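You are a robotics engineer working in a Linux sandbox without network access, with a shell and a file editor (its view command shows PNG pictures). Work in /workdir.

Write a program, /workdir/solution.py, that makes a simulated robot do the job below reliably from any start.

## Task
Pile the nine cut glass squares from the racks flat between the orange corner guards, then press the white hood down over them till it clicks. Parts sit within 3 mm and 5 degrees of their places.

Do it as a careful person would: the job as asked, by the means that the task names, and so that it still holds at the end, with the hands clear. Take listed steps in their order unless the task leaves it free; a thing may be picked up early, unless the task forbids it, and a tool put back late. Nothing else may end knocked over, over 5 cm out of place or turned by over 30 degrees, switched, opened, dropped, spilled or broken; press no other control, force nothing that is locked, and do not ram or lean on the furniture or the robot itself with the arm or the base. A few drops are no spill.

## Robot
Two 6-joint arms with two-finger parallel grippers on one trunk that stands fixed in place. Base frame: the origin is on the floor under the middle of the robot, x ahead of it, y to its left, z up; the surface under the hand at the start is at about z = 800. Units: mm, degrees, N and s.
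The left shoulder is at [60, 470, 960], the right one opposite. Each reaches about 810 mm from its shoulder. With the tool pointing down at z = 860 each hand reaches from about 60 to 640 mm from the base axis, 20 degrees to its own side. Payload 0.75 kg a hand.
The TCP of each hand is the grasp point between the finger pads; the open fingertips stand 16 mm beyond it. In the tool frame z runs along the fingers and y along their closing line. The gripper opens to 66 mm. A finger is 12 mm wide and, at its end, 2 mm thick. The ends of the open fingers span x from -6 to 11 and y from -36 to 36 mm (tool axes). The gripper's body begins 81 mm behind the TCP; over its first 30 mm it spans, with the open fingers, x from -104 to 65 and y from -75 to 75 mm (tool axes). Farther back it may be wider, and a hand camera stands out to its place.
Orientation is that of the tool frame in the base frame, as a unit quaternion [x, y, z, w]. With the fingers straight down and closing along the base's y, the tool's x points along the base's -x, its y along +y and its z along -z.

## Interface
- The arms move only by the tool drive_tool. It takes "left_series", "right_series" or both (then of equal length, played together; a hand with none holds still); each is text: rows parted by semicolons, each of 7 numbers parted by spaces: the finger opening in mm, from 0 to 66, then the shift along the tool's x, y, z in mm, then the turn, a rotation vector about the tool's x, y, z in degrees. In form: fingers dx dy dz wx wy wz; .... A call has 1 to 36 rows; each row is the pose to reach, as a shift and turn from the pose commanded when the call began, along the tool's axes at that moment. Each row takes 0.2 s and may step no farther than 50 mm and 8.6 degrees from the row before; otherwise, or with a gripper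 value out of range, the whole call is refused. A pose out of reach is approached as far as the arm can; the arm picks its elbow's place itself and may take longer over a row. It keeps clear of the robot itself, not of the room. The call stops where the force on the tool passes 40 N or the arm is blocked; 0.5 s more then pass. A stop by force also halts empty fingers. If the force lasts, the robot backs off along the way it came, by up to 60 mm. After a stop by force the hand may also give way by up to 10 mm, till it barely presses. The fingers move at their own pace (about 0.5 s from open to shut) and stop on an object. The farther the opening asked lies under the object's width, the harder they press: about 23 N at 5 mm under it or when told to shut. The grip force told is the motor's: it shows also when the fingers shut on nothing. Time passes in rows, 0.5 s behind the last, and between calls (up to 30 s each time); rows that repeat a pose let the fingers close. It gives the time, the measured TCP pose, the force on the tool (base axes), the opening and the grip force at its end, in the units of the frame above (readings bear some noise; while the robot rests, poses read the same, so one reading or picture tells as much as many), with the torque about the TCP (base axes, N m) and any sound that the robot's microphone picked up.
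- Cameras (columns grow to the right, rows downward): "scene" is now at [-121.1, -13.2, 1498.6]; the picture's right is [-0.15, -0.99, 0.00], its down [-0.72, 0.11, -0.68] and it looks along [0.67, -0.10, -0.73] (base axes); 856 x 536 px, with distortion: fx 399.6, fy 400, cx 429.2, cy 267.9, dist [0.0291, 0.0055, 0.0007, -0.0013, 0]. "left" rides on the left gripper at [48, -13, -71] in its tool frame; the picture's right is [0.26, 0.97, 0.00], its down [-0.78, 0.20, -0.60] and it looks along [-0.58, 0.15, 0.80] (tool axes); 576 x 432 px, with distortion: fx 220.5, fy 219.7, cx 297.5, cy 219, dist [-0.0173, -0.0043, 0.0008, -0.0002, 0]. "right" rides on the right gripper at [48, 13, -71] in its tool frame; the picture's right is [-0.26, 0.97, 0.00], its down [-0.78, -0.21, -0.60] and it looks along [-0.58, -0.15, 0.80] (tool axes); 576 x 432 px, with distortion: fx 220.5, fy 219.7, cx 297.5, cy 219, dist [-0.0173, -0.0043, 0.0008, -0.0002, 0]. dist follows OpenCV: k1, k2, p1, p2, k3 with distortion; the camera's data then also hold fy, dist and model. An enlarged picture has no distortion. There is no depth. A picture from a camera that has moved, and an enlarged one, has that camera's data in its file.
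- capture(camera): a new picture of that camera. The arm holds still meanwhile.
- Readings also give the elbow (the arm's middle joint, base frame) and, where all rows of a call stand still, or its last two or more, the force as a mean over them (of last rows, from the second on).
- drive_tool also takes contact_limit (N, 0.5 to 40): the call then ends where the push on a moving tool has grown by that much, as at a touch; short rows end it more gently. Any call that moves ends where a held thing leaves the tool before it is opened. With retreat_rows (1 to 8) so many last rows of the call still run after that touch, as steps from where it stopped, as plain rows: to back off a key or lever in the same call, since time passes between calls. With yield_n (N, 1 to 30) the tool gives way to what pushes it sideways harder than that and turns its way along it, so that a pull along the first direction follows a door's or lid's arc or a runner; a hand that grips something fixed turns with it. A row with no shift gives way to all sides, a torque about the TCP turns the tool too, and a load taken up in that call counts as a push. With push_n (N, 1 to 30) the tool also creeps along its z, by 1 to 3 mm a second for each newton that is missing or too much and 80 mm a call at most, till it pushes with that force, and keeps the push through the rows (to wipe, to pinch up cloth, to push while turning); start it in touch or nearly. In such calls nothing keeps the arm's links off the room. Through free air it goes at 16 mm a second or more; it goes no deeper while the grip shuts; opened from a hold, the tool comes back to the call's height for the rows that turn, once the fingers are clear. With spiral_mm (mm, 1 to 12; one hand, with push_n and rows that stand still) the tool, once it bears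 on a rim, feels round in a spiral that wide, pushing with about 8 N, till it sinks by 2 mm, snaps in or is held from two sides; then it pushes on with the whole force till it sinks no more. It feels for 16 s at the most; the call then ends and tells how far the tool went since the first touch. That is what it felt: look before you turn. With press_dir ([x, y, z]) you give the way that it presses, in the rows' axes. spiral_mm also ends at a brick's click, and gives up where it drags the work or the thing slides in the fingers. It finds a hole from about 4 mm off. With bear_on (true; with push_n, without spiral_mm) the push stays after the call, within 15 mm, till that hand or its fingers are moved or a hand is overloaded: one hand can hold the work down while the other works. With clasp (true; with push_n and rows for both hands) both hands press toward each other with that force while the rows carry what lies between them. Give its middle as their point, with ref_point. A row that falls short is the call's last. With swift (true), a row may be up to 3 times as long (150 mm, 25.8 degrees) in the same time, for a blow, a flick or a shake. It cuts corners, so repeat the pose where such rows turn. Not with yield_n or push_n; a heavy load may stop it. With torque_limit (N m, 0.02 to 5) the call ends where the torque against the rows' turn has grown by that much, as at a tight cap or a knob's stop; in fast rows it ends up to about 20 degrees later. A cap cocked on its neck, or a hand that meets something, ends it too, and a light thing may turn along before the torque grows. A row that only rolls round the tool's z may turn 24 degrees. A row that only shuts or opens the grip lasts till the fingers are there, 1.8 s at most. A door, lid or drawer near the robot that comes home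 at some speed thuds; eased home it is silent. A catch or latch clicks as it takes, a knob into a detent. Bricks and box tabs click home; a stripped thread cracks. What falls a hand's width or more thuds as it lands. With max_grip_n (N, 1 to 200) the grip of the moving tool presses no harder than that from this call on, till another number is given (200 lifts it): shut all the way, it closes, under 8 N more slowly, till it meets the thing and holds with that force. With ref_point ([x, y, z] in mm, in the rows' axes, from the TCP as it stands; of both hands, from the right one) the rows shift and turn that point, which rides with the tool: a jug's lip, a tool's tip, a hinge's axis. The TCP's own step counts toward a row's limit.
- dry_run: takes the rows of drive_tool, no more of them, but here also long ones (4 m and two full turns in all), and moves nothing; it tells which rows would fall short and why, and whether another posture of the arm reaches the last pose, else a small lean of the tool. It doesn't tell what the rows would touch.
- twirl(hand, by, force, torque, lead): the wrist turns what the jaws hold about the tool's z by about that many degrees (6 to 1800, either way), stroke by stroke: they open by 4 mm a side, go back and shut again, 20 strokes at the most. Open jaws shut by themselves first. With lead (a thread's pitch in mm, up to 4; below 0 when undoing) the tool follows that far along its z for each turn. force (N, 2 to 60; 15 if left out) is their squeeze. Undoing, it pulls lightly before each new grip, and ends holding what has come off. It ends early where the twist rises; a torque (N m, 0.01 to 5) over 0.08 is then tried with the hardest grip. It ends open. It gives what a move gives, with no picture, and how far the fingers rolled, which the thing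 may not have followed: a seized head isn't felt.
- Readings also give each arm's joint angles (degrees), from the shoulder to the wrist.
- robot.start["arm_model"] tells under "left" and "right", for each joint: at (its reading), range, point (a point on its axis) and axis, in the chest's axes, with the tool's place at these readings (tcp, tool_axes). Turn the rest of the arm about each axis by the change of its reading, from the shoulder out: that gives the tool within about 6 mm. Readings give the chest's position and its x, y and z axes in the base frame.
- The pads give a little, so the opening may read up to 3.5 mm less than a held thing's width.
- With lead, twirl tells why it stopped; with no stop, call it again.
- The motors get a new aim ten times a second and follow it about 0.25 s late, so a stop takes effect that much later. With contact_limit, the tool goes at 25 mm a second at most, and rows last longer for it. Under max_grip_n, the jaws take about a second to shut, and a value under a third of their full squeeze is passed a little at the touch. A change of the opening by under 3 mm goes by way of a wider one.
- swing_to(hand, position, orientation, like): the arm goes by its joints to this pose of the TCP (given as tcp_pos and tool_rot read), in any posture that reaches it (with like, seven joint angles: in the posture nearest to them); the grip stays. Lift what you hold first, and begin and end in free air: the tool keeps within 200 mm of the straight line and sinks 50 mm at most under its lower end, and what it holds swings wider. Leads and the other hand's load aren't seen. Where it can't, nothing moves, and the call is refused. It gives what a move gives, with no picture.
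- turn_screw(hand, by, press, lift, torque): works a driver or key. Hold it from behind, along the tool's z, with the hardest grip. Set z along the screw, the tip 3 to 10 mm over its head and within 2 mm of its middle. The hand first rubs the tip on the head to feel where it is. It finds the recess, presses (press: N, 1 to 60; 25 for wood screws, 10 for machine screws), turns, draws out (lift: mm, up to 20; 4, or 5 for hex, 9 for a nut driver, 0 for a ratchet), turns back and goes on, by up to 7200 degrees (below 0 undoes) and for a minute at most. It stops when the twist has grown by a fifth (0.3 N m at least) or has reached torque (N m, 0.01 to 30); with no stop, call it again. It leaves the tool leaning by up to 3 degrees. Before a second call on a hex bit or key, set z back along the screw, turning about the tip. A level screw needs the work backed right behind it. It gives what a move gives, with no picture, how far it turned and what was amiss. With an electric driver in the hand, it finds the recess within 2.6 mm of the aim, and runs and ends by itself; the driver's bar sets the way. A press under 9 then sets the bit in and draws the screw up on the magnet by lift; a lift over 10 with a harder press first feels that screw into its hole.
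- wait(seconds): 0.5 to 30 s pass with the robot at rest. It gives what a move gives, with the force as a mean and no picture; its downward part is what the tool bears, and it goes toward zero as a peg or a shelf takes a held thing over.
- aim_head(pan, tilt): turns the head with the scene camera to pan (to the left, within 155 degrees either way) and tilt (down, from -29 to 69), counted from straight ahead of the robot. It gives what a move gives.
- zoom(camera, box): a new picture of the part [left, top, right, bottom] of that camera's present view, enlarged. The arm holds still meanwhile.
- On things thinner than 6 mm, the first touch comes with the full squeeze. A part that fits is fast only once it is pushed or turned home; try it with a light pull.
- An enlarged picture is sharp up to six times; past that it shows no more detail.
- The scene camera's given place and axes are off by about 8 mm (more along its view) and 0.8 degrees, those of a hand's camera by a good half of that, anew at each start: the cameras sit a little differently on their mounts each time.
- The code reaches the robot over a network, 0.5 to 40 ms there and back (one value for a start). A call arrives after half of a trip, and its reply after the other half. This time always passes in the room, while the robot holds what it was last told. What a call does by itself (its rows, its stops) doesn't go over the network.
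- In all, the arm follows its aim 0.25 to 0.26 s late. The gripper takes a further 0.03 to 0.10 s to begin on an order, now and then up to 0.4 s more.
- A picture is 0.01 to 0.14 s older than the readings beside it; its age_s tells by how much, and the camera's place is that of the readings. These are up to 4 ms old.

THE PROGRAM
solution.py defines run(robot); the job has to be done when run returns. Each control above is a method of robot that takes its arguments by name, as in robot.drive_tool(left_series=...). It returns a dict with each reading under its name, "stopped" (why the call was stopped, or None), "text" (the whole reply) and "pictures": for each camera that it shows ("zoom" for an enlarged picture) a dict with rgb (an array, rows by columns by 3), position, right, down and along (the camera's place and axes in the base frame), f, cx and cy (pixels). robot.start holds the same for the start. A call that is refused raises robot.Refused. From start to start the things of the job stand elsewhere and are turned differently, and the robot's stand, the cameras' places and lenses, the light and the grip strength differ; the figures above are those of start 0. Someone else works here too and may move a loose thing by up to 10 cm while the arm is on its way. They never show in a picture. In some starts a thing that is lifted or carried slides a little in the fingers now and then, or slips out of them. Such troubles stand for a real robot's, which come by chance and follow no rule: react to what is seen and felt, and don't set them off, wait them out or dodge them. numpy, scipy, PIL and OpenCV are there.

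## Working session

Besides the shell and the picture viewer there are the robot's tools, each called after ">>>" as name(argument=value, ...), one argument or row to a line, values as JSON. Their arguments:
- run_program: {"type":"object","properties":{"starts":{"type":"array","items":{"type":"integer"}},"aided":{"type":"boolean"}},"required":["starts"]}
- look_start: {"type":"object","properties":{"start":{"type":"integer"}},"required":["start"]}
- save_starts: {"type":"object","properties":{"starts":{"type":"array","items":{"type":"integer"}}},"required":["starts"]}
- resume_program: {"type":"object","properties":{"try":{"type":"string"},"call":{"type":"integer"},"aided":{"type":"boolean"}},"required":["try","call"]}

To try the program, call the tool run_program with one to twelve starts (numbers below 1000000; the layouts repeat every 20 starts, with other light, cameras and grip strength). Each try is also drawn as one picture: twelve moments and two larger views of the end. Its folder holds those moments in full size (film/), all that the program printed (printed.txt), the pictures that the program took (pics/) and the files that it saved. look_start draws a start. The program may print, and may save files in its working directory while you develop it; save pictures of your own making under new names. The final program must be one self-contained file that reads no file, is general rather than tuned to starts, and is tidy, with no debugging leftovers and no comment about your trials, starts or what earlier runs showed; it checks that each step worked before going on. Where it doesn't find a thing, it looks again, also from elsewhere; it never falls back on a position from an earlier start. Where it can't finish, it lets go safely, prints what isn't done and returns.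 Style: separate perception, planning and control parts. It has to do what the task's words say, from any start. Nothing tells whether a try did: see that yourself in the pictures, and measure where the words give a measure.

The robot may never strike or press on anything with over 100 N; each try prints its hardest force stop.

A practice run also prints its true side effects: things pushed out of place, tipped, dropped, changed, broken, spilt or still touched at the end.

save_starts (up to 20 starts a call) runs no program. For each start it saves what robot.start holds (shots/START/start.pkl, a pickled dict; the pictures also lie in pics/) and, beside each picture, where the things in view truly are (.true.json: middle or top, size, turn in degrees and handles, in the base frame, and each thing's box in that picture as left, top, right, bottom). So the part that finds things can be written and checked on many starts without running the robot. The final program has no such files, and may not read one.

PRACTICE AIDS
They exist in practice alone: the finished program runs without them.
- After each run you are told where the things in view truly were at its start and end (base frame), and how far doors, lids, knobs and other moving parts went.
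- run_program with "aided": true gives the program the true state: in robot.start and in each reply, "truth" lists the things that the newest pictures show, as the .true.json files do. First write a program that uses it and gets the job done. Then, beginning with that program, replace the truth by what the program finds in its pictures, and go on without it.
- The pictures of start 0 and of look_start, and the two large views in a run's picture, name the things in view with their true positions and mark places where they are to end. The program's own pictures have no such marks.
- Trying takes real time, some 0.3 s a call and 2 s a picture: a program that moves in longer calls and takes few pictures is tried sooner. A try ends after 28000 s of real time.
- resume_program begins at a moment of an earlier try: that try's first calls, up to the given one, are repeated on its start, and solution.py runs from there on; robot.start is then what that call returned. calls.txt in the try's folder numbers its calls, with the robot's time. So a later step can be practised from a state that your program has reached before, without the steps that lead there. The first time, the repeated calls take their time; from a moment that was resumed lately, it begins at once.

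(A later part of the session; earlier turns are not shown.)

```bash
cd /workdir && ls && wc -l src/*.py && cat src/a_geometry.py
```

```text
__pycache__
build.sh
crop.py
dev
fit0.py
mont.py
pics
runs
shots
sol.py
solution.py
src
start0
tab.py
  208 src/a_geometry.py
  554 src/b_perception.py
  306 src/c_planning.py
  676 src/d_control.py
 1744 total
"""Pile nine glass squares between the corner guards and press the hood over them.

The file has four parts: shapes and dimensions, perception, planning, control.
Lengths are in mm and angles in degrees; a pose is a 4 x 4 matrix.
"""
import itertools
from collections import namedtuple

import cv2
import numpy as np
from scipy.spatial import ConvexHull
from scipy.spatial.transform import Rotation

# =============================================================================
# Shapes and dimensions
# =============================================================================

UP = np.array([0.0, 0.0, 1.0])


def pose(rotation=None, position=(0, 0, 0)):
    matrix = np.eye(4)
    if rotation is not None:
        matrix[:3, :3] = rotation
    matrix[:3, 3] = position
    return matrix


def shift(x=0.0, y=0.0, z=0.0):
    return pose(position=(x, y, z))


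def turn(axis, angle):
    """The pose (or poses) that turn by an angle about the axis 'x', 'y' or 'z'."""
    i, j = {"x": (1, 2), "y": (2, 0), "z": (0, 1)}[axis]
    c, s = np.cos(np.radians(angle)), np.sin(np.radians(angle))
    matrix = np.tile(np.eye(4), (*np.shape(angle), 1, 1))
    matrix[..., i, i], matrix[..., i, j], matrix[..., j, i], matrix[..., j, j] = c, -s, s, c
    return matrix


def inverse(matrix):
    rotation = matrix[:3, :3].T
    return pose(rotation, -rotation @ matrix[:3, 3])


def apply(matrix, points):
    return np.asarray(points, float) @ matrix[:3, :3].T + matrix[:3, 3]


def to_step(matrix):
    """A pose as six numbers: the shift and the rotation vector."""
    return np.r_[matrix[:3, 3], Rotation.from_matrix(matrix[:3, :3]).as_rotvec(degrees=True)]


def from_step(step):
    step = np.asarray(step, float)
    return pose(Rotation.from_rotvec(step[3:], degrees=True).as_matrix(), step[:3])


def gap(a, b):
    """Distance and angle between two poses."""
    step = to_step(inverse(a) @ b)
    return np.linalg.norm(step[:3]), np.linalg.norm(step[3:])


def tool_reading(reply, hand):
    return pose(Rotation.from_quat(reply[hand + "_tool_rot"]).as_matrix(), reply[hand + "_tcp_pos"])


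def unit(vectors):
    return vectors / (np.linalg.norm(vectors, axis=-1, keepdims=True) + 1e-12)


def line(start, end, count=12):
    """Poses on the straight way from one pose to another, without the first."""
    spin = Rotation.from_matrix(start[:3, :3].T @ end[:3, :3]).as_rotvec()
    return np.array([pose(start[:3, :3] @ Rotation.from_rotvec(share * spin).as_matrix(),
                          start[:3, 3] + share * (end[:3, 3] - start[:3, 3]))
                     for share in np.arange(1, count + 1) / count])


class Solid:
    """A convex body, given by its corners."""

    def __init__(self, corners):
        self.corners = np.asarray(corners, float)
        hull = ConvexHull(self.corners)
        self.planes = hull.equations
        edges = [(*np.delete(hull.simplices[face], k), face, other)
                 for face, others in enumerate(hull.neighbors) for k, other in enumerate(others)
                 if face < other and self.planes[face, :3] @ self.planes[other, :3] < 0.999]
        self.edges = np.array(edges)

    def moved(self, placed):
        return Solid(apply(placed, self.corners))

    def seen_edges(self, eye, creases):
        """The end points of the outline as seen from the eye, with the creases within it if asked."""
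        front = self.planes[:, :3] @ eye + self.planes[:, 3] > 0
        a, b = front[self.edges[:, 2]], front[self.edges[:, 3]]
        return self.corners[self.edges[(a | b) if creases else (a != b), :2]]

    def along_edges(self, spacing):
        """The corners, and points between them on every edge."""
        ends = self.corners[self.edges[:, :2]]
        return np.vstack([self.corners] + [np.linspace(a, b, int(np.linalg.norm(b - a) / spacing) + 2)[1:-1]
                                           for a, b in ends])

    def meets(self, eye, points, reach):
        """Whether the rays from the eye meet the body within reach times their way to the points."""
        rate = (points - eye) @ self.planes[:, :3].T
        cross = -(self.planes[:, :3] @ eye + self.planes[:, 3]) / np.where(rate == 0, 1e-9, rate)
        enter = np.where(rate < 0, cross, 0).max(axis=1)
        leave = np.where(rate >= 0, cross, reach).min(axis=1)
        return enter < np.minimum(leave, reach)


def box(x, y, z):
    return Solid(list(itertools.product(x, y, z)))


def both(half):
    return -half, half


BOARD_Z = 809.0

# A pane's frame: origin in the middle of its upper edge face, x along that edge, z down the pane.
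PANE_SIDE, PANE_THICK, PANE_COUNT = 109.0, 5.0, 9
ARRIS = 0.75                                        # the bevel round its green edge faces
LOWER_CORNERS = [(x, 0, PANE_SIDE) for x in both(PANE_SIDE / 2)]
FLAT = pose([[0, 0, 1], [1, 0, 0], [0, 1, 0]])      # a pane on its back, its upper edge toward -x

# The board's frame: origin in the middle of its top, x away from the robot, z up.
PANE_TOP, RACK_TOP = 117.0, 28.0
RACKS = {"left": [(x, 200.0) for x in (-90.0, -54.0, -18.0, 18.0, 54.0, 90.0)],
         "right": [(x, -200.0) for x in (-116.0, -80.0, -44.0)]}
ALL_SLOTS = RACKS["left"] + RACKS["right"]

# The base's frame: origin in the middle of its underside, z up.
PLINTH_HALF, PLINTH_TOP = 71.0, 32.0
GUARD_FOOT, GUARD_TOP = 42.5, 98.0
GUARD_INNER, GUARD_OUTER, GUARD_END = 56.0, 60.0, 41.3
PAD_TOP = 45.0

# The hood's frame: origin in the middle of its rim, z up.
HOOD_HALF, HOOD_TOP, KNOB_TOP, KNOB_RADIUS = 63.5, 69.5, 91.5, 15.0
STRIPE = (22.0, 34.0)

# The tool's frame: origin at the TCP, z along the fingers, y along their closing line.
FINGER_TIP, FINGER_MIDDLE, WIDE_OPEN = 16.0, 2.0, 66.0
# Sections through a finger: z, the span in x, and the span outward from half the opening.
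FINGER_WEDGE = ((FINGER_TIP, (-2.0, 7.9), (0.0, 1.4)), (-30.0, (-17.3, 17.3), (3.9, 20.6)))
FINGER_ROOT = ((-30.0, (-17.3, 19.0), (3.9, 21.0)), (-42.0, (-21.0, 27.0), (5.0, 25.0)),
               (-55.0, (-24.0, 29.0), (6.0, 27.0)), (-81.0, (-20.0, 22.0), (6.0, 28.0)))

GRIPPER_BODY = (((-22, 36), both(75), (-111, -81)), ((-104, -22), both(25), (-125, -81)),
                ((32, 65), both(30), (-100, -71)))


class Kinematics:
    """One arm's six joints: waist, shoulder, elbow, forearm roll, wrist pitch and wrist roll."""

    MOVING = [0, 1, 3, 4, 5, 6]

    def __init__(self, start, hand):
        model = start["arm_model"][hand]
        shoulder, elbow, wrist = np.array(model["point"], float)[[1, 3, 5]]
        self.root = pose(np.transpose(start["chest axes"]), start["chest position"]) @ shift(*shoulder)
        self.sense = model["axis"][0][2]
        self.upper, self.fore = np.linalg.norm(elbow - shoulder), np.linalg.norm(wrist - elbow)
        self.hand = np.linalg.norm(model["tcp"] - wrist)
        self.crook = np.degrees(np.arccos((elbow - shoulder)[2] / self.upper)) - model["at"][1]
        self.limits = np.array(model["range"], float)[self.MOVING]

    def links(self, joints):
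        """The poses of the forearm (at the wrist) and of the tool."""
        q = np.moveaxis(np.asarray(joints, float), -1, 0)
        forearm = (self.root @ turn("z", self.sense * q[0]) @ turn("y", q[1] + self.crook) @ shift(z=self.upper)
                   @ turn("y", q[2] - self.crook) @ shift(z=self.fore) @ turn("z", self.sense * q[3]))
        return forearm, forearm @ turn("y", q[4]) @ turn("z", self.sense * q[5]) @ shift(z=self.hand)

    def tool(self, joints):
        return self.links(joints)[1]

    def solve(self, tools):
        """The joints for these poses, with the elbow up and the wrist unflipped; NaN beyond reach."""
        local = inverse(self.root) @ np.asarray(tools) @ shift(z=-self.hand)
        x, y, z = np.moveaxis(local[..., :3, 3], -1, 0)
        far = np.sqrt(x * x + y * y + z * z)
        with np.errstate(invalid="ignore"):
            lift = np.degrees(np.arccos((self.upper ** 2 + far ** 2 - self.fore ** 2) / (2 * self.upper * far)))
            bend = np.degrees(np.arccos((far ** 2 - self.upper ** 2 - self.fore ** 2) / (2 * self.upper * self.fore)))
        waist, lean = np.degrees(np.arctan2(y, x)), np.degrees(np.arctan2(np.hypot(x, y), z)) - lift
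        wrist = turn("y", -lean - bend) @ turn("z", -waist) @ local
        roll, pitch, spin = np.degrees([np.arctan2(wrist[..., 1, 2], wrist[..., 0, 2]),
                                        np.arccos(np.clip(wrist[..., 2, 2], -1, 1)),
                                        np.arctan2(wrist[..., 2, 1], -wrist[..., 2, 0])])
        return np.stack([self.sense * waist, lean - self.crook, bend + self.crook,
                         self.sense * roll, pitch, self.sense * spin], axis=-1)

    def slack(self, joints):
        """How far these postures keep from the joints' limits, full stretch and a straight wrist."""
        joints = np.asarray(joints)
        to_limits = np.minimum(joints - self.limits[:, 0], self.limits[:, 1] - joints).min(axis=-1)
        slack = np.minimum(to_limits, np.minimum(0.5 * (joints[..., 2] - self.crook - 10), joints[..., 4] - 12))
        return np.nan_to_num(slack, nan=-99.0)
```

```bash
cd /workdir && cat src/d_control.py | head -420
```

```text
# =============================================================================
# Control
# =============================================================================

class Trouble(Exception):
    """A step did not work."""


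class Load:
    """What a hand carries: a body, its pose in the tool's frame, and its poses on the way up from its place."""

    def __init__(self, body, held, way):
        self.body, self.held, self.gripped, self.way = body, held, held, way

    lift = property(lambda self: self.way @ inverse(self.held))


class Arm:
    """Moves one arm along paths of postures, and makes up for its joints' friction.

    Each joint rests behind its aim by a lag that depends on the way it last turned, and the shoulder's also on
    how far the arm leans out. The lags are learnt as it goes.
    """

    FAST, GENTLE, SLOW = 130.0, 50.0, 25.0      # mm a second
    ROW_TIME, MOST_ROWS = 0.2, 30
    LAGS = ((-0.16, -1.46, -0.92, -0.4, -0.37, -0.27), (0.14, 0.1, 0.0, 0.44, 0.29, 0.23))
    LEAN_LAGS, LOAD_LAG = (-1.77, -0.53), -0.23

    def __init__(self, robot, belief, hand):
        self.robot, self.belief, self.hand = robot, belief, hand
        self.camera = HandCamera(robot, belief, hand)
        self.kinematics = self.camera.kinematics
        self.lags = np.array(self.LAGS)
        self.asked_opening = WIDE_OPEN
        self.reply = robot.start
        self.aim, self.aim_known = self.reading, False
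        self.load, self.heard = None, ""

    reading = property(lambda self: tool_reading(self.reply, self.hand))
    opening = property(lambda self: self.reply[self.hand + "_opening"])
    offsets = property(lambda self: self.belief[self.hand, "joints"])
    joints = property(lambda self: self.kinematics.solve(self.reading) + self.offsets)
    pose = property(lambda self: self.kinematics.tool(self.joints))

    def swing(self, tool):
        """Go to a pose in free air by the robot's own means; from then on the aim is known."""
        try:
            reply = self.robot.swing_to(hand=self.hand, position=tool[:3, 3].tolist(),
                                        orientation=Rotation.from_matrix(tool[:3, :3]).as_quat().tolist(),
                                        like=np.insert(self.kinematics.solve(tool), 2, 0).tolist())
        except self.robot.Refused:
            return False
        self.reply = reply
        self.aim, self.aim_known = (self.reading, False) if reply["stopped"] else (tool, True)
        return self.aim_known

    def send(self, aims):
        far, angle = gap(self.aim, aims[0])
        aims = [*line(self.aim, aims[0], int(max(far / 40, angle / 7)) + 1), *aims[1:]]
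        rows = [(self.asked_opening, *to_step(inverse(self.aim) @ aim)) for aim in aims]
        series = "; ".join(" ".join(f"{value:.2f}" for value in row) for row in rows)
        self.reply = self.robot.drive_tool(**{self.hand + "_series": series})
        self.aim = aims[-1]
        self.heard += str(self.reply.get("heard") or "")
        if self.reply["stopped"]:
            self.aim, self.aim_known = self.reading, False
            raise Trouble(f"the {self.hand} arm was stopped: {self.reply['stopped']}")

    def follow(self, postures, speed, free=True):
        """Go through these postures. In free air, what is left of the way at the end corrects the lags."""
        path = np.vstack([self.joints, postures])
        if np.isnan(path).any():
            raise Trouble(f"a pose is out of the {self.hand} arm's reach")
        tools = self.kinematics.tool(path)
        way = np.cumsum([0] + [max(far, 4.5 * angle) + 1e-6 for far, angle in map(gap, tools, tools[1:])])
        pieces = int(way[-1] / (speed * self.ROW_TIME * (self.MOST_ROWS - 3))) + 1
        count = int(way[-1] / pieces / (speed * self.ROW_TIME)) + 3
        pace = np.minimum(1, np.minimum(np.arange(count) + 0.5, np.arange(count)[::-1] + 0.5) / 2)
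        for piece in range(pieces):
            marks = way[-1] * (piece + np.cumsum(pace) / pace.sum()) / pieces
            rows = np.column_stack([np.interp(marks, way, joint) for joint in path.T])
            self.push_through(rows, free)

    def push_through(self, rows, free):
        sides, side = [], np.zeros(6)
        for change in np.diff(np.vstack([self.joints, rows]), axis=0):
            side = np.clip(side + change / 0.12, -1, 1)
            sides.append(side)
        lags = np.tile(self.lags[:, None], (1, len(rows), 1))
        lean = np.sin(np.radians(rows[:, 1] - self.offsets[1] + self.kinematics.crook))
        lags[..., 1] += np.outer(self.LEAN_LAGS, lean) + self.LOAD_LAG * bool(self.load)
        middle, band = rows + lags.mean(axis=0), (lags[1] - lags[0]) / 2
        aims = middle + band * np.array(sides)
        self.send(self.kinematics.tool(np.vstack([aims, aims[-1], middle[-1]]) - self.offsets))
        if free:
            left = np.clip(rows[-1] - self.joints, -0.8, 0.8)
            self.lags += 0.35 * left * [side < -0.7, side > 0.7]
            self.lags = self.lags.mean(axis=0) + np.outer((-1, 1), np.maximum((self.lags[1] - self.lags[0]) / 2, 0.08))

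    def through(self, tools, speed, free=True):
        """Go straight from pose to pose."""
        poses = np.concatenate([line(a, b, 6) for a, b in zip([self.pose, *tools], tools)])
        self.follow(self.kinematics.solve(poses), speed, free)

    def miss(self, goal, points):
        """How far these points on the tool are from where the goal puts them; height counts half."""
        return np.linalg.norm((apply(goal, points) - apply(self.pose, points)) * (1, 1, 0.5), axis=1).max()

    def settle(self, goal, points, tolerance, speed=GENTLE):
        for _ in range(6):
            if self.miss(goal, points) <= tolerance:
                break
            self.through([goal], speed)
        return self.miss(goal, points)

    def sink(self, goal):
        """Go slowly down to a pose; return how far above it the tool is held up."""
        self.through([goal], self.SLOW, False)
        return self.pose[2, 3] - goal[2, 3]

    def grip(self, opening):
        self.asked_opening = opening
        self.send([self.aim])

    def calibrate_camera(self):
        shots = [(self.camera.whole, self.opening)]
        for opening in (Pick.OPENING, WIDE_OPEN):
            self.grip(opening)
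            shots.insert(0, (self.camera.capture(), self.opening))
        if not self.camera.calibrate(shots):
            raise Trouble(f"the fingers do not show in the {self.hand} camera")

    def points(self):
        """Points on the gripper and its load, in the tool's frame."""
        return carrying(self.load.body, self.load.held, self.opening) if self.load else gripper_points(WIDE_OPEN)

    def bodies(self):
        """What the arm hides from the scene camera: groups of bodies, each with its pose."""
        forearm, tool = self.kinematics.links(self.joints)
        hand = [box(*spans) for spans in GRIPPER_BODY] + [box(both(40), both(40), (-230, -81))]
        hand += [body for side in (-1, 1) for body in finger_bodies(side, self.opening)]
        hand += [self.load.body.moved(self.load.held)] if self.load else []
        return (hand, tool), ([box(both(40), both(40), (-330, 30))], forearm)


class Job:
    """The job's steps. Each checks its outcome, and returns the step that follows or raises Trouble."""

    MOST_SETBACKS = 6       # in a row, with no pane laid between them
    HEAD_VIEWS = ((0, 47), (-14, 54), (14, 41))

    def __init__(self, robot):
        self.failures = Trouble, robot.Refused, np.linalg.LinAlgError
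        self.belief = Belief()
        self.belief.put("level", [BOARD_Z], spread(1.5))
        self.room = Room(self.belief)
        self.scene = SceneCamera(robot, self.belief)
        self.arms = {hand: Arm(robot, self.belief, hand) for hand in RACKS}
        self.arm = self.arms["left"]
        self.pick = self.lay = self.cover = None
        self.released = None        # the last pane's pose in the tool's frame, once it was let go on the pile
        self.step, self.setbacks = self.get_ready, 0
        self.ready, self.flat, self.finished = False, 0, False

    # ---- Moving --------------------------------------------------------------

    def route(self, tool):
        arm = self.arm
        route = plan_route(self.room, arm.kinematics, arm.joints, arm.kinematics.solve(tool), arm.points())
        if route is None:
            raise Trouble(f"there is no free way for the {arm.hand} arm")
        return route

    def travel(self, tool):
        self.arm.follow(self.route(tool), self.arm.FAST)

    @staticmethod
    def parking(arm):
        return shift(300, -520 * arm.kinematics.sense, 1150) @ turn("y", 180)

    def park(self):
        if gap(self.arm.pose, self.parking(self.arm))[0] > 60:
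            self.travel(self.parking(self.arm))
        if not self.arm.aim_known:
            self.arm.swing(self.parking(self.arm))

    def step_aside(self, tool):
        """Go to this pose if there is a way to it, or else park."""
        try:
            route = self.route(tool)
        except Trouble:
            return self.park()
        self.arm.follow(route, self.arm.FAST)

    def employ(self, hand):
        """Work with this arm from now on, and keep the other out of the way."""
        if hand != self.arm.hand:
            self.park()
            self.arm = self.arms[hand]

    def rise(self):
        """Lift the tool and its load clear of the work, as straight up as the arm can."""
        arm = self.arm
        lack = shortfall(apply(arm.pose, arm.points())[:, 2].min(), BOARD_Z + PANE_TOP + 20)
        inward = unit(arm.kinematics.root[:3, 3] - arm.pose[:3, 3]) * (1, 1, 0)
        for share in (0, 0.15, 0.3, 0.6) if lack else ():
            goal = shift(*(lack * (UP + share * inward))) @ arm.pose
            if arm.kinematics.slack(arm.kinematics.solve(goal)) > 0:
                return arm.through([goal], arm.GENTLE, False)

    def let_go(self, opening):
        """Open the jaws and draw them back off the load."""
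        arm = self.arm
        arm.load = None
        arm.grip(opening)
        arm.through([shift(z=20) @ arm.pose @ shift(z=-35)], arm.GENTLE, False)

    # ---- Looking -------------------------------------------------------------

    def overview(self, points, behind_racks=True):
        """The scene camera's enlarged picture of these points, with the arm and the racked panes' edges masked."""
        picture = self.scene.hide(self.scene.zoom(points), *self.arm.bodies())
        return self.scene.hide(picture, (pane_rims(self.room.slots), self.room.board)) if behind_racks else picture

    def base_overview(self):
        return self.overview(outline(self.room.base, PLINTH_HALF + 10, GUARD_TOP + 10))

    def rack_overview(self, slots):
        corners = [(x, y + side, z) for x, y in slots for side in both(PANE_SIDE / 2) for z in (RACK_TOP, PANE_TOP)]
        return self.overview(apply(self.room.board, corners), behind_racks=False)

    def locate(self, name, model, centre, spans, step, yaws):
        """Find a thing with the scene camera: first within these spans round a pose, then farther off."""
        for look, view in enumerate(self.HEAD_VIEWS):
            if look:
                self.scene.aim(*view)
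            xs, ys = (np.arange(-span - 60 * look, span + 60 * look + 1, size) for span, size in zip(spans, step))
            corners = np.vstack([part.solid.corners for part in model.parts])
            region = np.vstack([corners + (x, y, 0) for x in xs[[0, -1]] for y in ys[[0, -1]]])
            picture = self.overview(apply(centre, 0.85 * region), behind_racks=name != "board")
            if self.scene.scan(picture, name, model, centre, xs, ys, yaws):
                return
        raise Trouble(f"the {name} is not to be seen")

    def survey(self):
        """Find the racks, the base and the hood, or make sure that they are where they were."""
        room, scene, quarter = self.room, self.scene, np.arange(-45, 45, 6)
        scene.aim(*self.HEAD_VIEWS[0])
        known = "board" in self.belief.groups
        if known and room.slots:
            self.belief.loosen("board", adrift(3, 0.5))
            known = not scene.sight(self.rack_overview(room.slots), "board", rack_model(room.slots)).contrary
        if not known:
            self.locate("board", rack_model(room.slots), shift(430, 20, BOARD_Z), (130, 200), (4, 12), np.arange(-8, 9))
        if room.hood_is != "on":
            self.locate("base", base_model(room.piled), room.board @ shift(20), (150, 130), (5, 5), quarter)
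        if room.hood_is == "aside":
            self.locate("hood", hood_model(), room.board @ shift(70, -190), (110, 130), (5, 5), quarter)

    def take_stock(self):
        """A pane that has left the fingers is on the pile if that has grown; if not, it is sought in its slot again."""
        room = self.room
        if room.piled + len(room.slots) < PANE_COUNT:
            if self.pile_is_flat(room.piled + 1):
                room.piled += 1
            else:
                room.restock(self.pick.slot)

    def look(self, name, model, enlarged=None):
        """Sight a thing with the hand's camera; if it does not show, once more from a little aside."""
        arm = self.arm
        for again in (False, True):
            if again:
                arm.through([shift(z=10) @ arm.pose @ shift(0, 0, -15) @ turn("z", 8)], arm.GENTLE)
            picture = arm.camera.capture()
            if arm.load and not again:
                self.check_load(picture)
            if enlarged is not None:
                picture = arm.camera.zoom(enlarged)
            fit = arm.camera.sight(self.unobstructed(picture), name, model)
            if fit.clear:
                return fit
        raise Trouble(f"the {name} is not where it was")

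    def unobstructed(self, picture):
        arm = self.arm
        return arm.camera.hide(picture, arm.opening, [arm.load.body.moved(arm.load.held)] if arm.load else [])

    def look_at_base(self):
        self.look("base", base_model(self.room.piled), outline(self.room.base, GUARD_OUTER + 8, GUARD_TOP))

    def check_load(self, picture, knocked=False):
        """See how the load lies between the fingers now. Sheen may bleach half of a pane's green edge."""
        arm, load, is_pane = self.arm, self.arm.load, self.room.hood_is != "carried"
        if is_pane:
            model, doubts = pane_model(load.held, arm.opening), [doubt + knocked * KNOCK for doubt in PANE_GRIP]
        else:
            picture, model, doubts = arm.camera.hide(picture, arm.opening), hood_model(), HOOD_GRIP
        fit, slid = arm.camera.follow_load(picture, model, load.gripped, doubts)
        if arm.opening < 1.5 or not (fit.support > 0.48 if is_pane else fit.clear):
            raise Trouble("the load does not show between the fingers")
        load.held, load.gripped = fit.pose, fit.pose if slid or knocked else load.gripped

    def bring(self, goal, corners, tolerance):
        """Bring these corners of the load over the guards. goal() is asked anew, for the load may slide meanwhile."""
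        arm = self.arm
        for _ in range(4):
            arm.settle(goal(), apply(arm.load.held, corners), tolerance)
            picture = arm.camera.capture()
            self.check_load(picture)
            if arm.camera.sight(self.unobstructed(picture), "base", base_model(self.room.piled)).contrary:
                raise Trouble("the base is not where it was")
            if arm.miss(goal(), apply(arm.load.held, corners)) < tolerance + 0.8:
                return
        raise Trouble("the load cannot be brought in line with the guards")

    def pile_is_flat(self, count):
        """Whether the pile's top is as high as so many panes make it, and has no corner up on a guard."""
        picture = self.base_overview()
        self.belief.loosen("base", adrift(1.5, 0.7))
        guards = self.scene.sight(picture, "base", base_model(count))
        if guards.contrary:
            raise Trouble("the base is not where it was")
        model = pile_model(count, inverse(guards.pose)[:3, 3])
        doubts = [spread(0.8, 0.8, 3, lean, lean, 0.7) for lean in (0.4, 2.5)]
        top = max((Search(picture, model, guards.pose, doubt).best(3) for doubt in doubts), key=lambda fit: fit.support)
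        middle, lean = top.step[2], np.radians(np.abs(top.step[3:5]).sum())
        return (guards.clear and top.support > 0.68 and top.found.min() > 12
                and -2.3 < middle < 3.2 and middle + lean * PANE_SIDE / 2 < 5)

    def hood_sits(self):
        """Whether the hood is down over the guards."""
        seat = self.room.base @ shift(z=PLINTH_TOP)
        picture = self.overview(outline(seat, HOOD_HALF + 15, KNOB_TOP))
        fit = self.scene.find(picture, hood_model(), seat, spread(2, 2, 3, 1, 1, 1))
        return fit.clear and max(gap(fit.pose, seat)) < 7

    # ---- The panes -----------------------------------------------------------

    def get_ready(self):
        for arm in self.arms.values():
            if not arm.swing(self.parking(arm)):
                raise Trouble(f"the {arm.hand} arm does not get out of the way")
            arm.calibrate_camera()
        self.survey()
        self.ready = True
        return self.take_pane

    def choose_pane(self):
        """The arm and the pinch for the next pane: the foremost of a rack if that can be done."""
        room = self.room
        for slots in ([rack[0] for rack in room.racked.values() if rack], room.slots):
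            plans = [(plan[0] + 12 * (arm is not self.arm), hand, plan[1]) for hand, arm in self.arms.items()
                     for slot in slots if (plan := plan_pane(room, arm.kinematics, arm.camera.mount[:3, 3], slot))]
            if plans:
                return min(plans)[1:]
        raise Trouble("no arm can bring another pane to the base")

    def take_pane(self):
        hand, pick = self.choose_pane()
        self.employ(hand)
        arm, room, self.pick, self.lay, self.released = self.arm, self.room, pick, None, None
        rack = next(slots for slots in room.racked.values() if pick.slot in slots)
        tips = [(x, 0, FINGER_TIP) for x in both(20)]
        for back in (110, 50) if len(rack) in map(len, RACKS.values()) or self.setbacks else (50,):
            self.travel(pick.tool(room.board, back))
            fit = self.look("board", rack_model(rack))
        if fit.found[rack.index(pick.slot)] < 0.4 * fit.sought[rack.index(pick.slot)]:
            raise Trouble("a pane is not in its slot")
        arm.grip(pick.OPENING)
        arm.settle(pick.tool(room.board, 32), tips, 2.5)
        if arm.settle(pick.tool(room.board), tips, 1.3) > 4:
            raise Trouble("the fingers do not get round the pane")
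        arm.load = Load(pane_body(), self.pinch(pick), pick.way(room.board))
        rack.remove(pick.slot)
        arm.through(arm.load.lift[1:], arm.GENTLE)
        return self.lay_pane

    def pinch(self, pick):
        """Shut the jaws on a pane; return its pose in the tool's frame. Both its ends show only while they are open."""
        arm, standing = self.arm, pick.way(self.room.board)[0]
        model = pane_model(inverse(arm.pose) @ standing, arm.opening, PANE_TOP - RACK_TOP)
        fit = arm.camera.find(arm.camera.capture(), model, standing, spread(3, 2, 3, 1, 0.7, 1))
        arm.grip(0)
        if not PANE_THICK - 3.5 < arm.opening < PANE_THICK + 2:
            raise Trouble("the fingers shut on no pane")
        held = from_step(to_step(inverse(arm.pose) @ (fit.pose if fit.clear else standing)) * (1, 0, 1, 0, 1, 0))
        fit = arm.camera.find_held(arm.camera.capture(), pane_model(held, arm.opening, PANE_TOP - RACK_TOP), held,
                                   spread(0.5, 0.8, 0.2, 1, 0.2, 0.7))
        return fit.pose if fit.clear else held

    def lay_pane(self):
        arm, room, load = self.arm, self.room, self.arm.load
        camera, floor = arm.camera.mount[:3, 3], pile_top(room.piled)
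        lay = self.lay = plan_lay(room, arm.kinematics, camera, load.held, arm.joints)
        if lay is None:
            raise Trouble("the pane cannot be laid as it is held")
        self.travel(lay.viewing(room.base, load.held, camera))
        self.look_at_base()
        approach = [lay.holding(room.base, load.held, height, lay.GAP) for height in (lay.ABOVE, lay.ENTRY + 12)]
        arm.through(approach, arm.GENTLE)
        base = self.stand_pane(floor)
        arm.load, self.released = None, load.held
        room.piled += 1
        lack = lay.release_depth(floor) - grip_depth(load.held)
        if abs(lack) > 3.5:
            arm.grip(PANE_THICK + 5)
            self.released = load.held @ shift(z=-lack)
            arm.sink(lay.holding(base, self.released, floor, 1.5))
        arm.grip(WIDE_OPEN)
        self.ease_down(lay.lowering(base, self.released, floor), arm.GENTLE)
        self.step_aside(load.lift[-1])
        return self.check_pile

    def stand_pane(self, floor):
        """Stand the pane on the pile by the far guards; return the base's pose, shifted as the pane found it.

        A corner that is caught on a guard stays higher than the other, so the next try is made toward the lower one.
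        """
```

```bash
cd /workdir && sed -n 420,676p src/d_control.py
```

```text
        """
        arm, room, lay, load, aside = self.arm, self.room, self.lay, self.arm.load, np.eye(4)
        holding = lambda height, gap: lay.holding(aside @ room.base, load.held, height, gap)
        for _ in range(5):
            self.bring(lambda: holding(lay.ENTRY, lay.GAP), LOWER_CORNERS, 1.4)
            above = holding(lay.ENTRY + 4, lay.GAP)
            if self.lower_pane(holding, floor):
                return aside @ room.base
            self.check_load(arm.camera.capture(), knocked=True)
            low, high = sorted(apply(arm.pose @ load.held, LOWER_CORNERS), key=lambda corner: corner[2])
            aside = shift(*3.5 * unit(low - high)[:2]) @ aside
            arm.through([above], arm.SLOW, False)
            self.check_load(arm.camera.capture(), knocked=True)
        raise Trouble("the pane does not go down between the guards")

    def lower_pane(self, holding, floor):
        """Tell whether the pane gets past the guards' tops and stands on the pile.

        One that is caught holds the tool up, or levers the jaws apart.
        """
        arm, load, pried = self.arm, self.arm.load, self.arm.opening + 1.5
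        stages = int(np.ceil((GUARD_TOP - 6 - floor) / 12))
        for height in np.linspace(max(GUARD_TOP - 12, floor + 2), floor + 5, stages):
            if arm.sink(holding(height, self.lay.GAP - 1)) > 5 or arm.opening > pried:
                return False
        for _ in range(2):
            arm.through([holding(floor + 3, 2), holding(floor, 1.5)], arm.SLOW, False)
            self.check_load(arm.camera.capture(), knocked=arm.opening > pried)
            corners = apply(load.held, LOWER_CORNERS)
            if apply(inverse(self.room.base) @ arm.pose, corners)[:, 2].max() > GUARD_TOP - 5:
                break
            if arm.miss(holding(floor, 1.5), corners) < 4:
                return True
        return False

    def ease_down(self, way, speed):
        """Take the lower finger down this way with the pane's edge on it, and draw it out."""
        arm, floor = self.arm, pile_top(self.room.piled - 1)
        arm.through(way, speed, False)
        high = arm.pose[2, 3] - way[-1][2, 3]
        if high > 1.5:
            arm.through([shift(z=-min(high, 4) / 2) @ way[-1]], arm.SLOW, False)
        *out, up = self.lay.leaving(self.room.base, self.released, floor)
        arm.through(out, arm.SLOW / 2, False)
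        arm.through([up], arm.FAST)

    def reseat_pane(self):
        """Ease the last pane off the near guards, where the finger may have left it."""
        arm = self.arm
        above, behind, *way = self.lay.reseating(self.room.base, self.released, pile_top(self.room.piled - 1))
        self.travel(above)
        self.look_at_base()
        arm.through([behind], arm.GENTLE)
        arm.settle(behind, [(0, 0, FINGER_TIP)], 1.0)
        self.ease_down(way, arm.SLOW / 2)
        self.park()

    def check_pile(self):
        room = self.room
        if room.piled and not self.pile_is_flat(room.piled):
            self.park()
            if self.released is not None and self.setbacks < 3 and not self.pile_is_flat(room.piled):
                self.reseat_pane()
            if not self.pile_is_flat(room.piled):
                raise Trouble("the last pane does not lie flat")
        if room.piled > self.flat:
            self.flat, self.setbacks = room.piled, 0
        if self.scene.sight(self.overview(outline(room.hood, HOOD_HALF + 15, KNOB_TOP)), "hood", hood_model()).contrary:
            raise Trouble("the hood is not where it was")
        return self.take_pane if room.slots else self.take_hood

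    # ---- The hood ------------------------------------------------------------

    @property
    def clicked(self):
        """Whether the hood's catch was heard to take, and has not popped open since."""
        return self.arm.heard.rfind("snap") > self.arm.heard.rfind("pop")

    def clasp_knob(self, hood):
        arm, cover = self.arm, self.cover
        if arm.settle(cover.tool(hood), [(x, 0, 0) for x in both(20)], 1.5) > 4:
            raise Trouble("the fingers do not get round the knob")
        arm.grip(0)
        if not 2 * KNOB_RADIUS - 8 < arm.opening < 2 * KNOB_RADIUS + 3:
            raise Trouble("the fingers shut on no knob")
        arm.load = Load(hood_body(), cover.held, np.array([hood @ shift(z=up) for up in (0, 20, cover.ABOVE)]))

    def take_hood(self):
        room = self.room
        plans = [(plan, hand) for hand, arm in self.arms.items() if (plan := plan_hood(room, arm.kinematics))]
        if not plans:
            raise Trouble("no arm can bring the hood to the base")
        (_, cover), hand = min(plans)
        self.employ(hand)
        arm, self.cover = self.arm, cover
        self.travel(cover.setting(room.base)[0])
        self.look_at_base()
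        self.travel(cover.viewing(room.hood))
        self.look("hood", hood_model())
        arm.settle(cover.tool(room.hood, 15, 25), [(x, 0, 0) for x in both(20)], 3)
        self.look("hood", hood_model())
        self.clasp_knob(room.hood)
        room.hood_is = "carried"
        arm.through(arm.load.lift[1:], arm.GENTLE)
        return self.set_hood

    def lower_hood(self, height):
        """Aim the hood's rim at this height over the base; return the height that it got to."""
        arm = self.arm
        arm.through([self.cover.holding(self.room.base, arm.load.held, height)], arm.SLOW, False)
        return (inverse(self.room.base) @ arm.pose @ arm.load.held)[2, 3]

    def set_hood(self):
        arm, room, cover = self.arm, self.room, self.cover
        self.check_load(arm.camera.capture())
        self.travel(cover.holding(room.base, arm.load.held, cover.ABOVE))
        if self.scene.sight(self.base_overview(), "base", base_model(room.piled)).contrary:
            raise Trouble("the base is not where it was")
        arm.heard = ""
        for way in cover.ways_aside(room.base):
            holding = lambda height: cover.holding(shift(*way) @ room.base, arm.load.held, height)
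            self.bring(lambda: holding(cover.ENTRY), hood_body().corners, 1.3)
            if arm.sink(holding(GUARD_TOP - 18)) < 7:
                break
            arm.through([holding(cover.ENTRY + 4)], arm.SLOW, False)
        else:
            raise Trouble("the hood is held up on the guards")
        arm.load.held = inverse(arm.pose) @ shift(*-way) @ arm.pose @ arm.load.held
        if all(self.lower_hood(PLINTH_TOP + height) > PLINTH_TOP + 21 for height in (14, 2)):
            raise Trouble("the hood does not go over the guards")
        room.hood_is = "on"
        return self.press_hood

    def press_hood(self):
        """Press till the catch takes. Some push stays till the jaws are open, for a light pull undoes the catch."""
        arm, room = self.arm, self.room
        if not arm.load:
            seat = room.hood @ turn("z", self.cover.side)
            self.travel(self.cover.viewing(seat))
            arm.through([self.cover.tool(seat, 15, 25)], arm.GENTLE)
            self.clasp_knob(seat)
        for depth in (2, 10, 18, 28, 40):
            high = self.lower_hood(PLINTH_TOP - depth) - PLINTH_TOP
            if self.clicked or high > 10 and depth > 2:
                break
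        arm.send(line(arm.aim, shift(z=shortfall(7, depth + high)) @ arm.aim, 4))
        self.let_go(WIDE_OPEN)
        return self.check_hood

    def check_hood(self):
        self.park()
        if not self.clicked:
            raise Trouble("the hood has not clicked")
        if not self.hood_sits():
            raise Trouble("the hood does not show on the base")
        self.finished = True

    # ---- Setbacks ------------------------------------------------------------

    def back_out(self):
        """Bring the arm clear of the work, with its load unless that is lost or is the hood on the base."""
        arm, room = self.arm, self.room
        if arm.load and (arm.opening < 1.5 or room.hood_is == "on"):
            arm.load = None
        if not arm.load and arm.asked_opening == 0:
            self.let_go(WIDE_OPEN if self.cover else Pick.OPENING)
        self.rise()
        if not arm.load:
            arm.grip(WIDE_OPEN)
        self.park()

    def put_back(self):
        """Set the load down: the hood where it was taken, or a pane in a free slot."""
        arm, room, load = self.arm, self.room, self.arm.load
        if room.hood_is == "carried":
            self.travel(load.lift[-1])
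            arm.through(load.lift[-2::-1], arm.GENTLE, False)
            self.let_go(WIDE_OPEN)
        else:
            self.rack_pane()
        self.back_out()

    def rack_pane(self):
        arm, room, load = self.arm, self.room, self.arm.load
        pick = plan_return(room, arm.kinematics, load.held, arm.joints)
        if pick is None:
            raise Trouble("the pane cannot be put back as it is held")
        load.way = pick.way(room.board)
        self.travel(load.lift[-1])
        for lower in (load.lift[2], load.lift[1]):
            picture = arm.camera.capture()
            self.check_load(picture)
            if room.slots:
                arm.camera.sight(self.unobstructed(picture), "board", rack_model(room.slots))
            arm.through([lower], arm.GENTLE)
        for way in np.outer((0, 1.5, -1.5, 3, -3, 4.5, -4.5), room.board[:3, 0]):
            inside, above = shift(*way) @ pick.way(room.board)[:2] @ inverse(load.held)
            arm.settle(above, apply(load.held, LOWER_CORNERS), 0.8)
            if arm.sink(shift(z=6) @ inside) < 6:
                arm.sink(inside)
                room.restock(pick.slot)
                return self.let_go(pick.OPENING)
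            arm.through([above], arm.SLOW, False)
        raise Trouble("the pane does not go into its slot")

    def recover(self):
        """Back out of a step that did not work, look round anew, and return the step to go on with."""
        arm, room = self.arm, self.room
        if not self.ready:
            return self.get_ready
        self.back_out()
        if arm.load:
            self.check_load(arm.camera.capture(), knocked=True)
            if self.setbacks % 2 == 0:
                self.put_back()
        if self.cover and not arm.load:
            self.scene.aim(*self.HEAD_VIEWS[self.setbacks % len(self.HEAD_VIEWS)])
            room.hood_is = "on" if self.clicked or self.hood_sits() else "aside"
        if room.hood_is == "on":
            return self.check_hood if self.clicked else self.press_hood
        self.belief.loosen((arm.hand, "joints"), spread([0.3] * 6))
        self.survey()
        if arm.load:
            return self.set_hood if room.hood_is == "carried" else self.lay_pane
        self.take_stock()
        return self.check_pile

    def give_up(self):
        """Put down what is held, get clear, and tell what is left to do."""
        try:
            if self.ready:
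                self.back_out()
            if self.arm.load:
                self.put_back()
        except self.failures as trouble:
            state = "still holds its load, for want of a safe place" if self.arm.load else "may not be clear"
            print(f"The {self.arm.hand} hand {state}: {trouble}.")
        left = PANE_COUNT - self.flat
        piling = f"piling {left} of the {PANE_COUNT} panes, and " if left else ""
        print(f"Not done: {piling}pressing the hood home.")

    def do(self):
        while self.step and self.setbacks <= self.MOST_SETBACKS:
            try:
                self.step = self.step()
            except self.failures as trouble:
                print(f"Setback: {trouble}.")
                self.room.failed.append(self.cover or self.lay or self.pick)
                self.step, self.setbacks = self.recover, self.setbacks + 1
        if self.finished:
            print("Done: the panes lie flat between the guards and the hood has clicked home.")
        else:
            self.give_up()


def run(robot):
    Job(robot).do()
```

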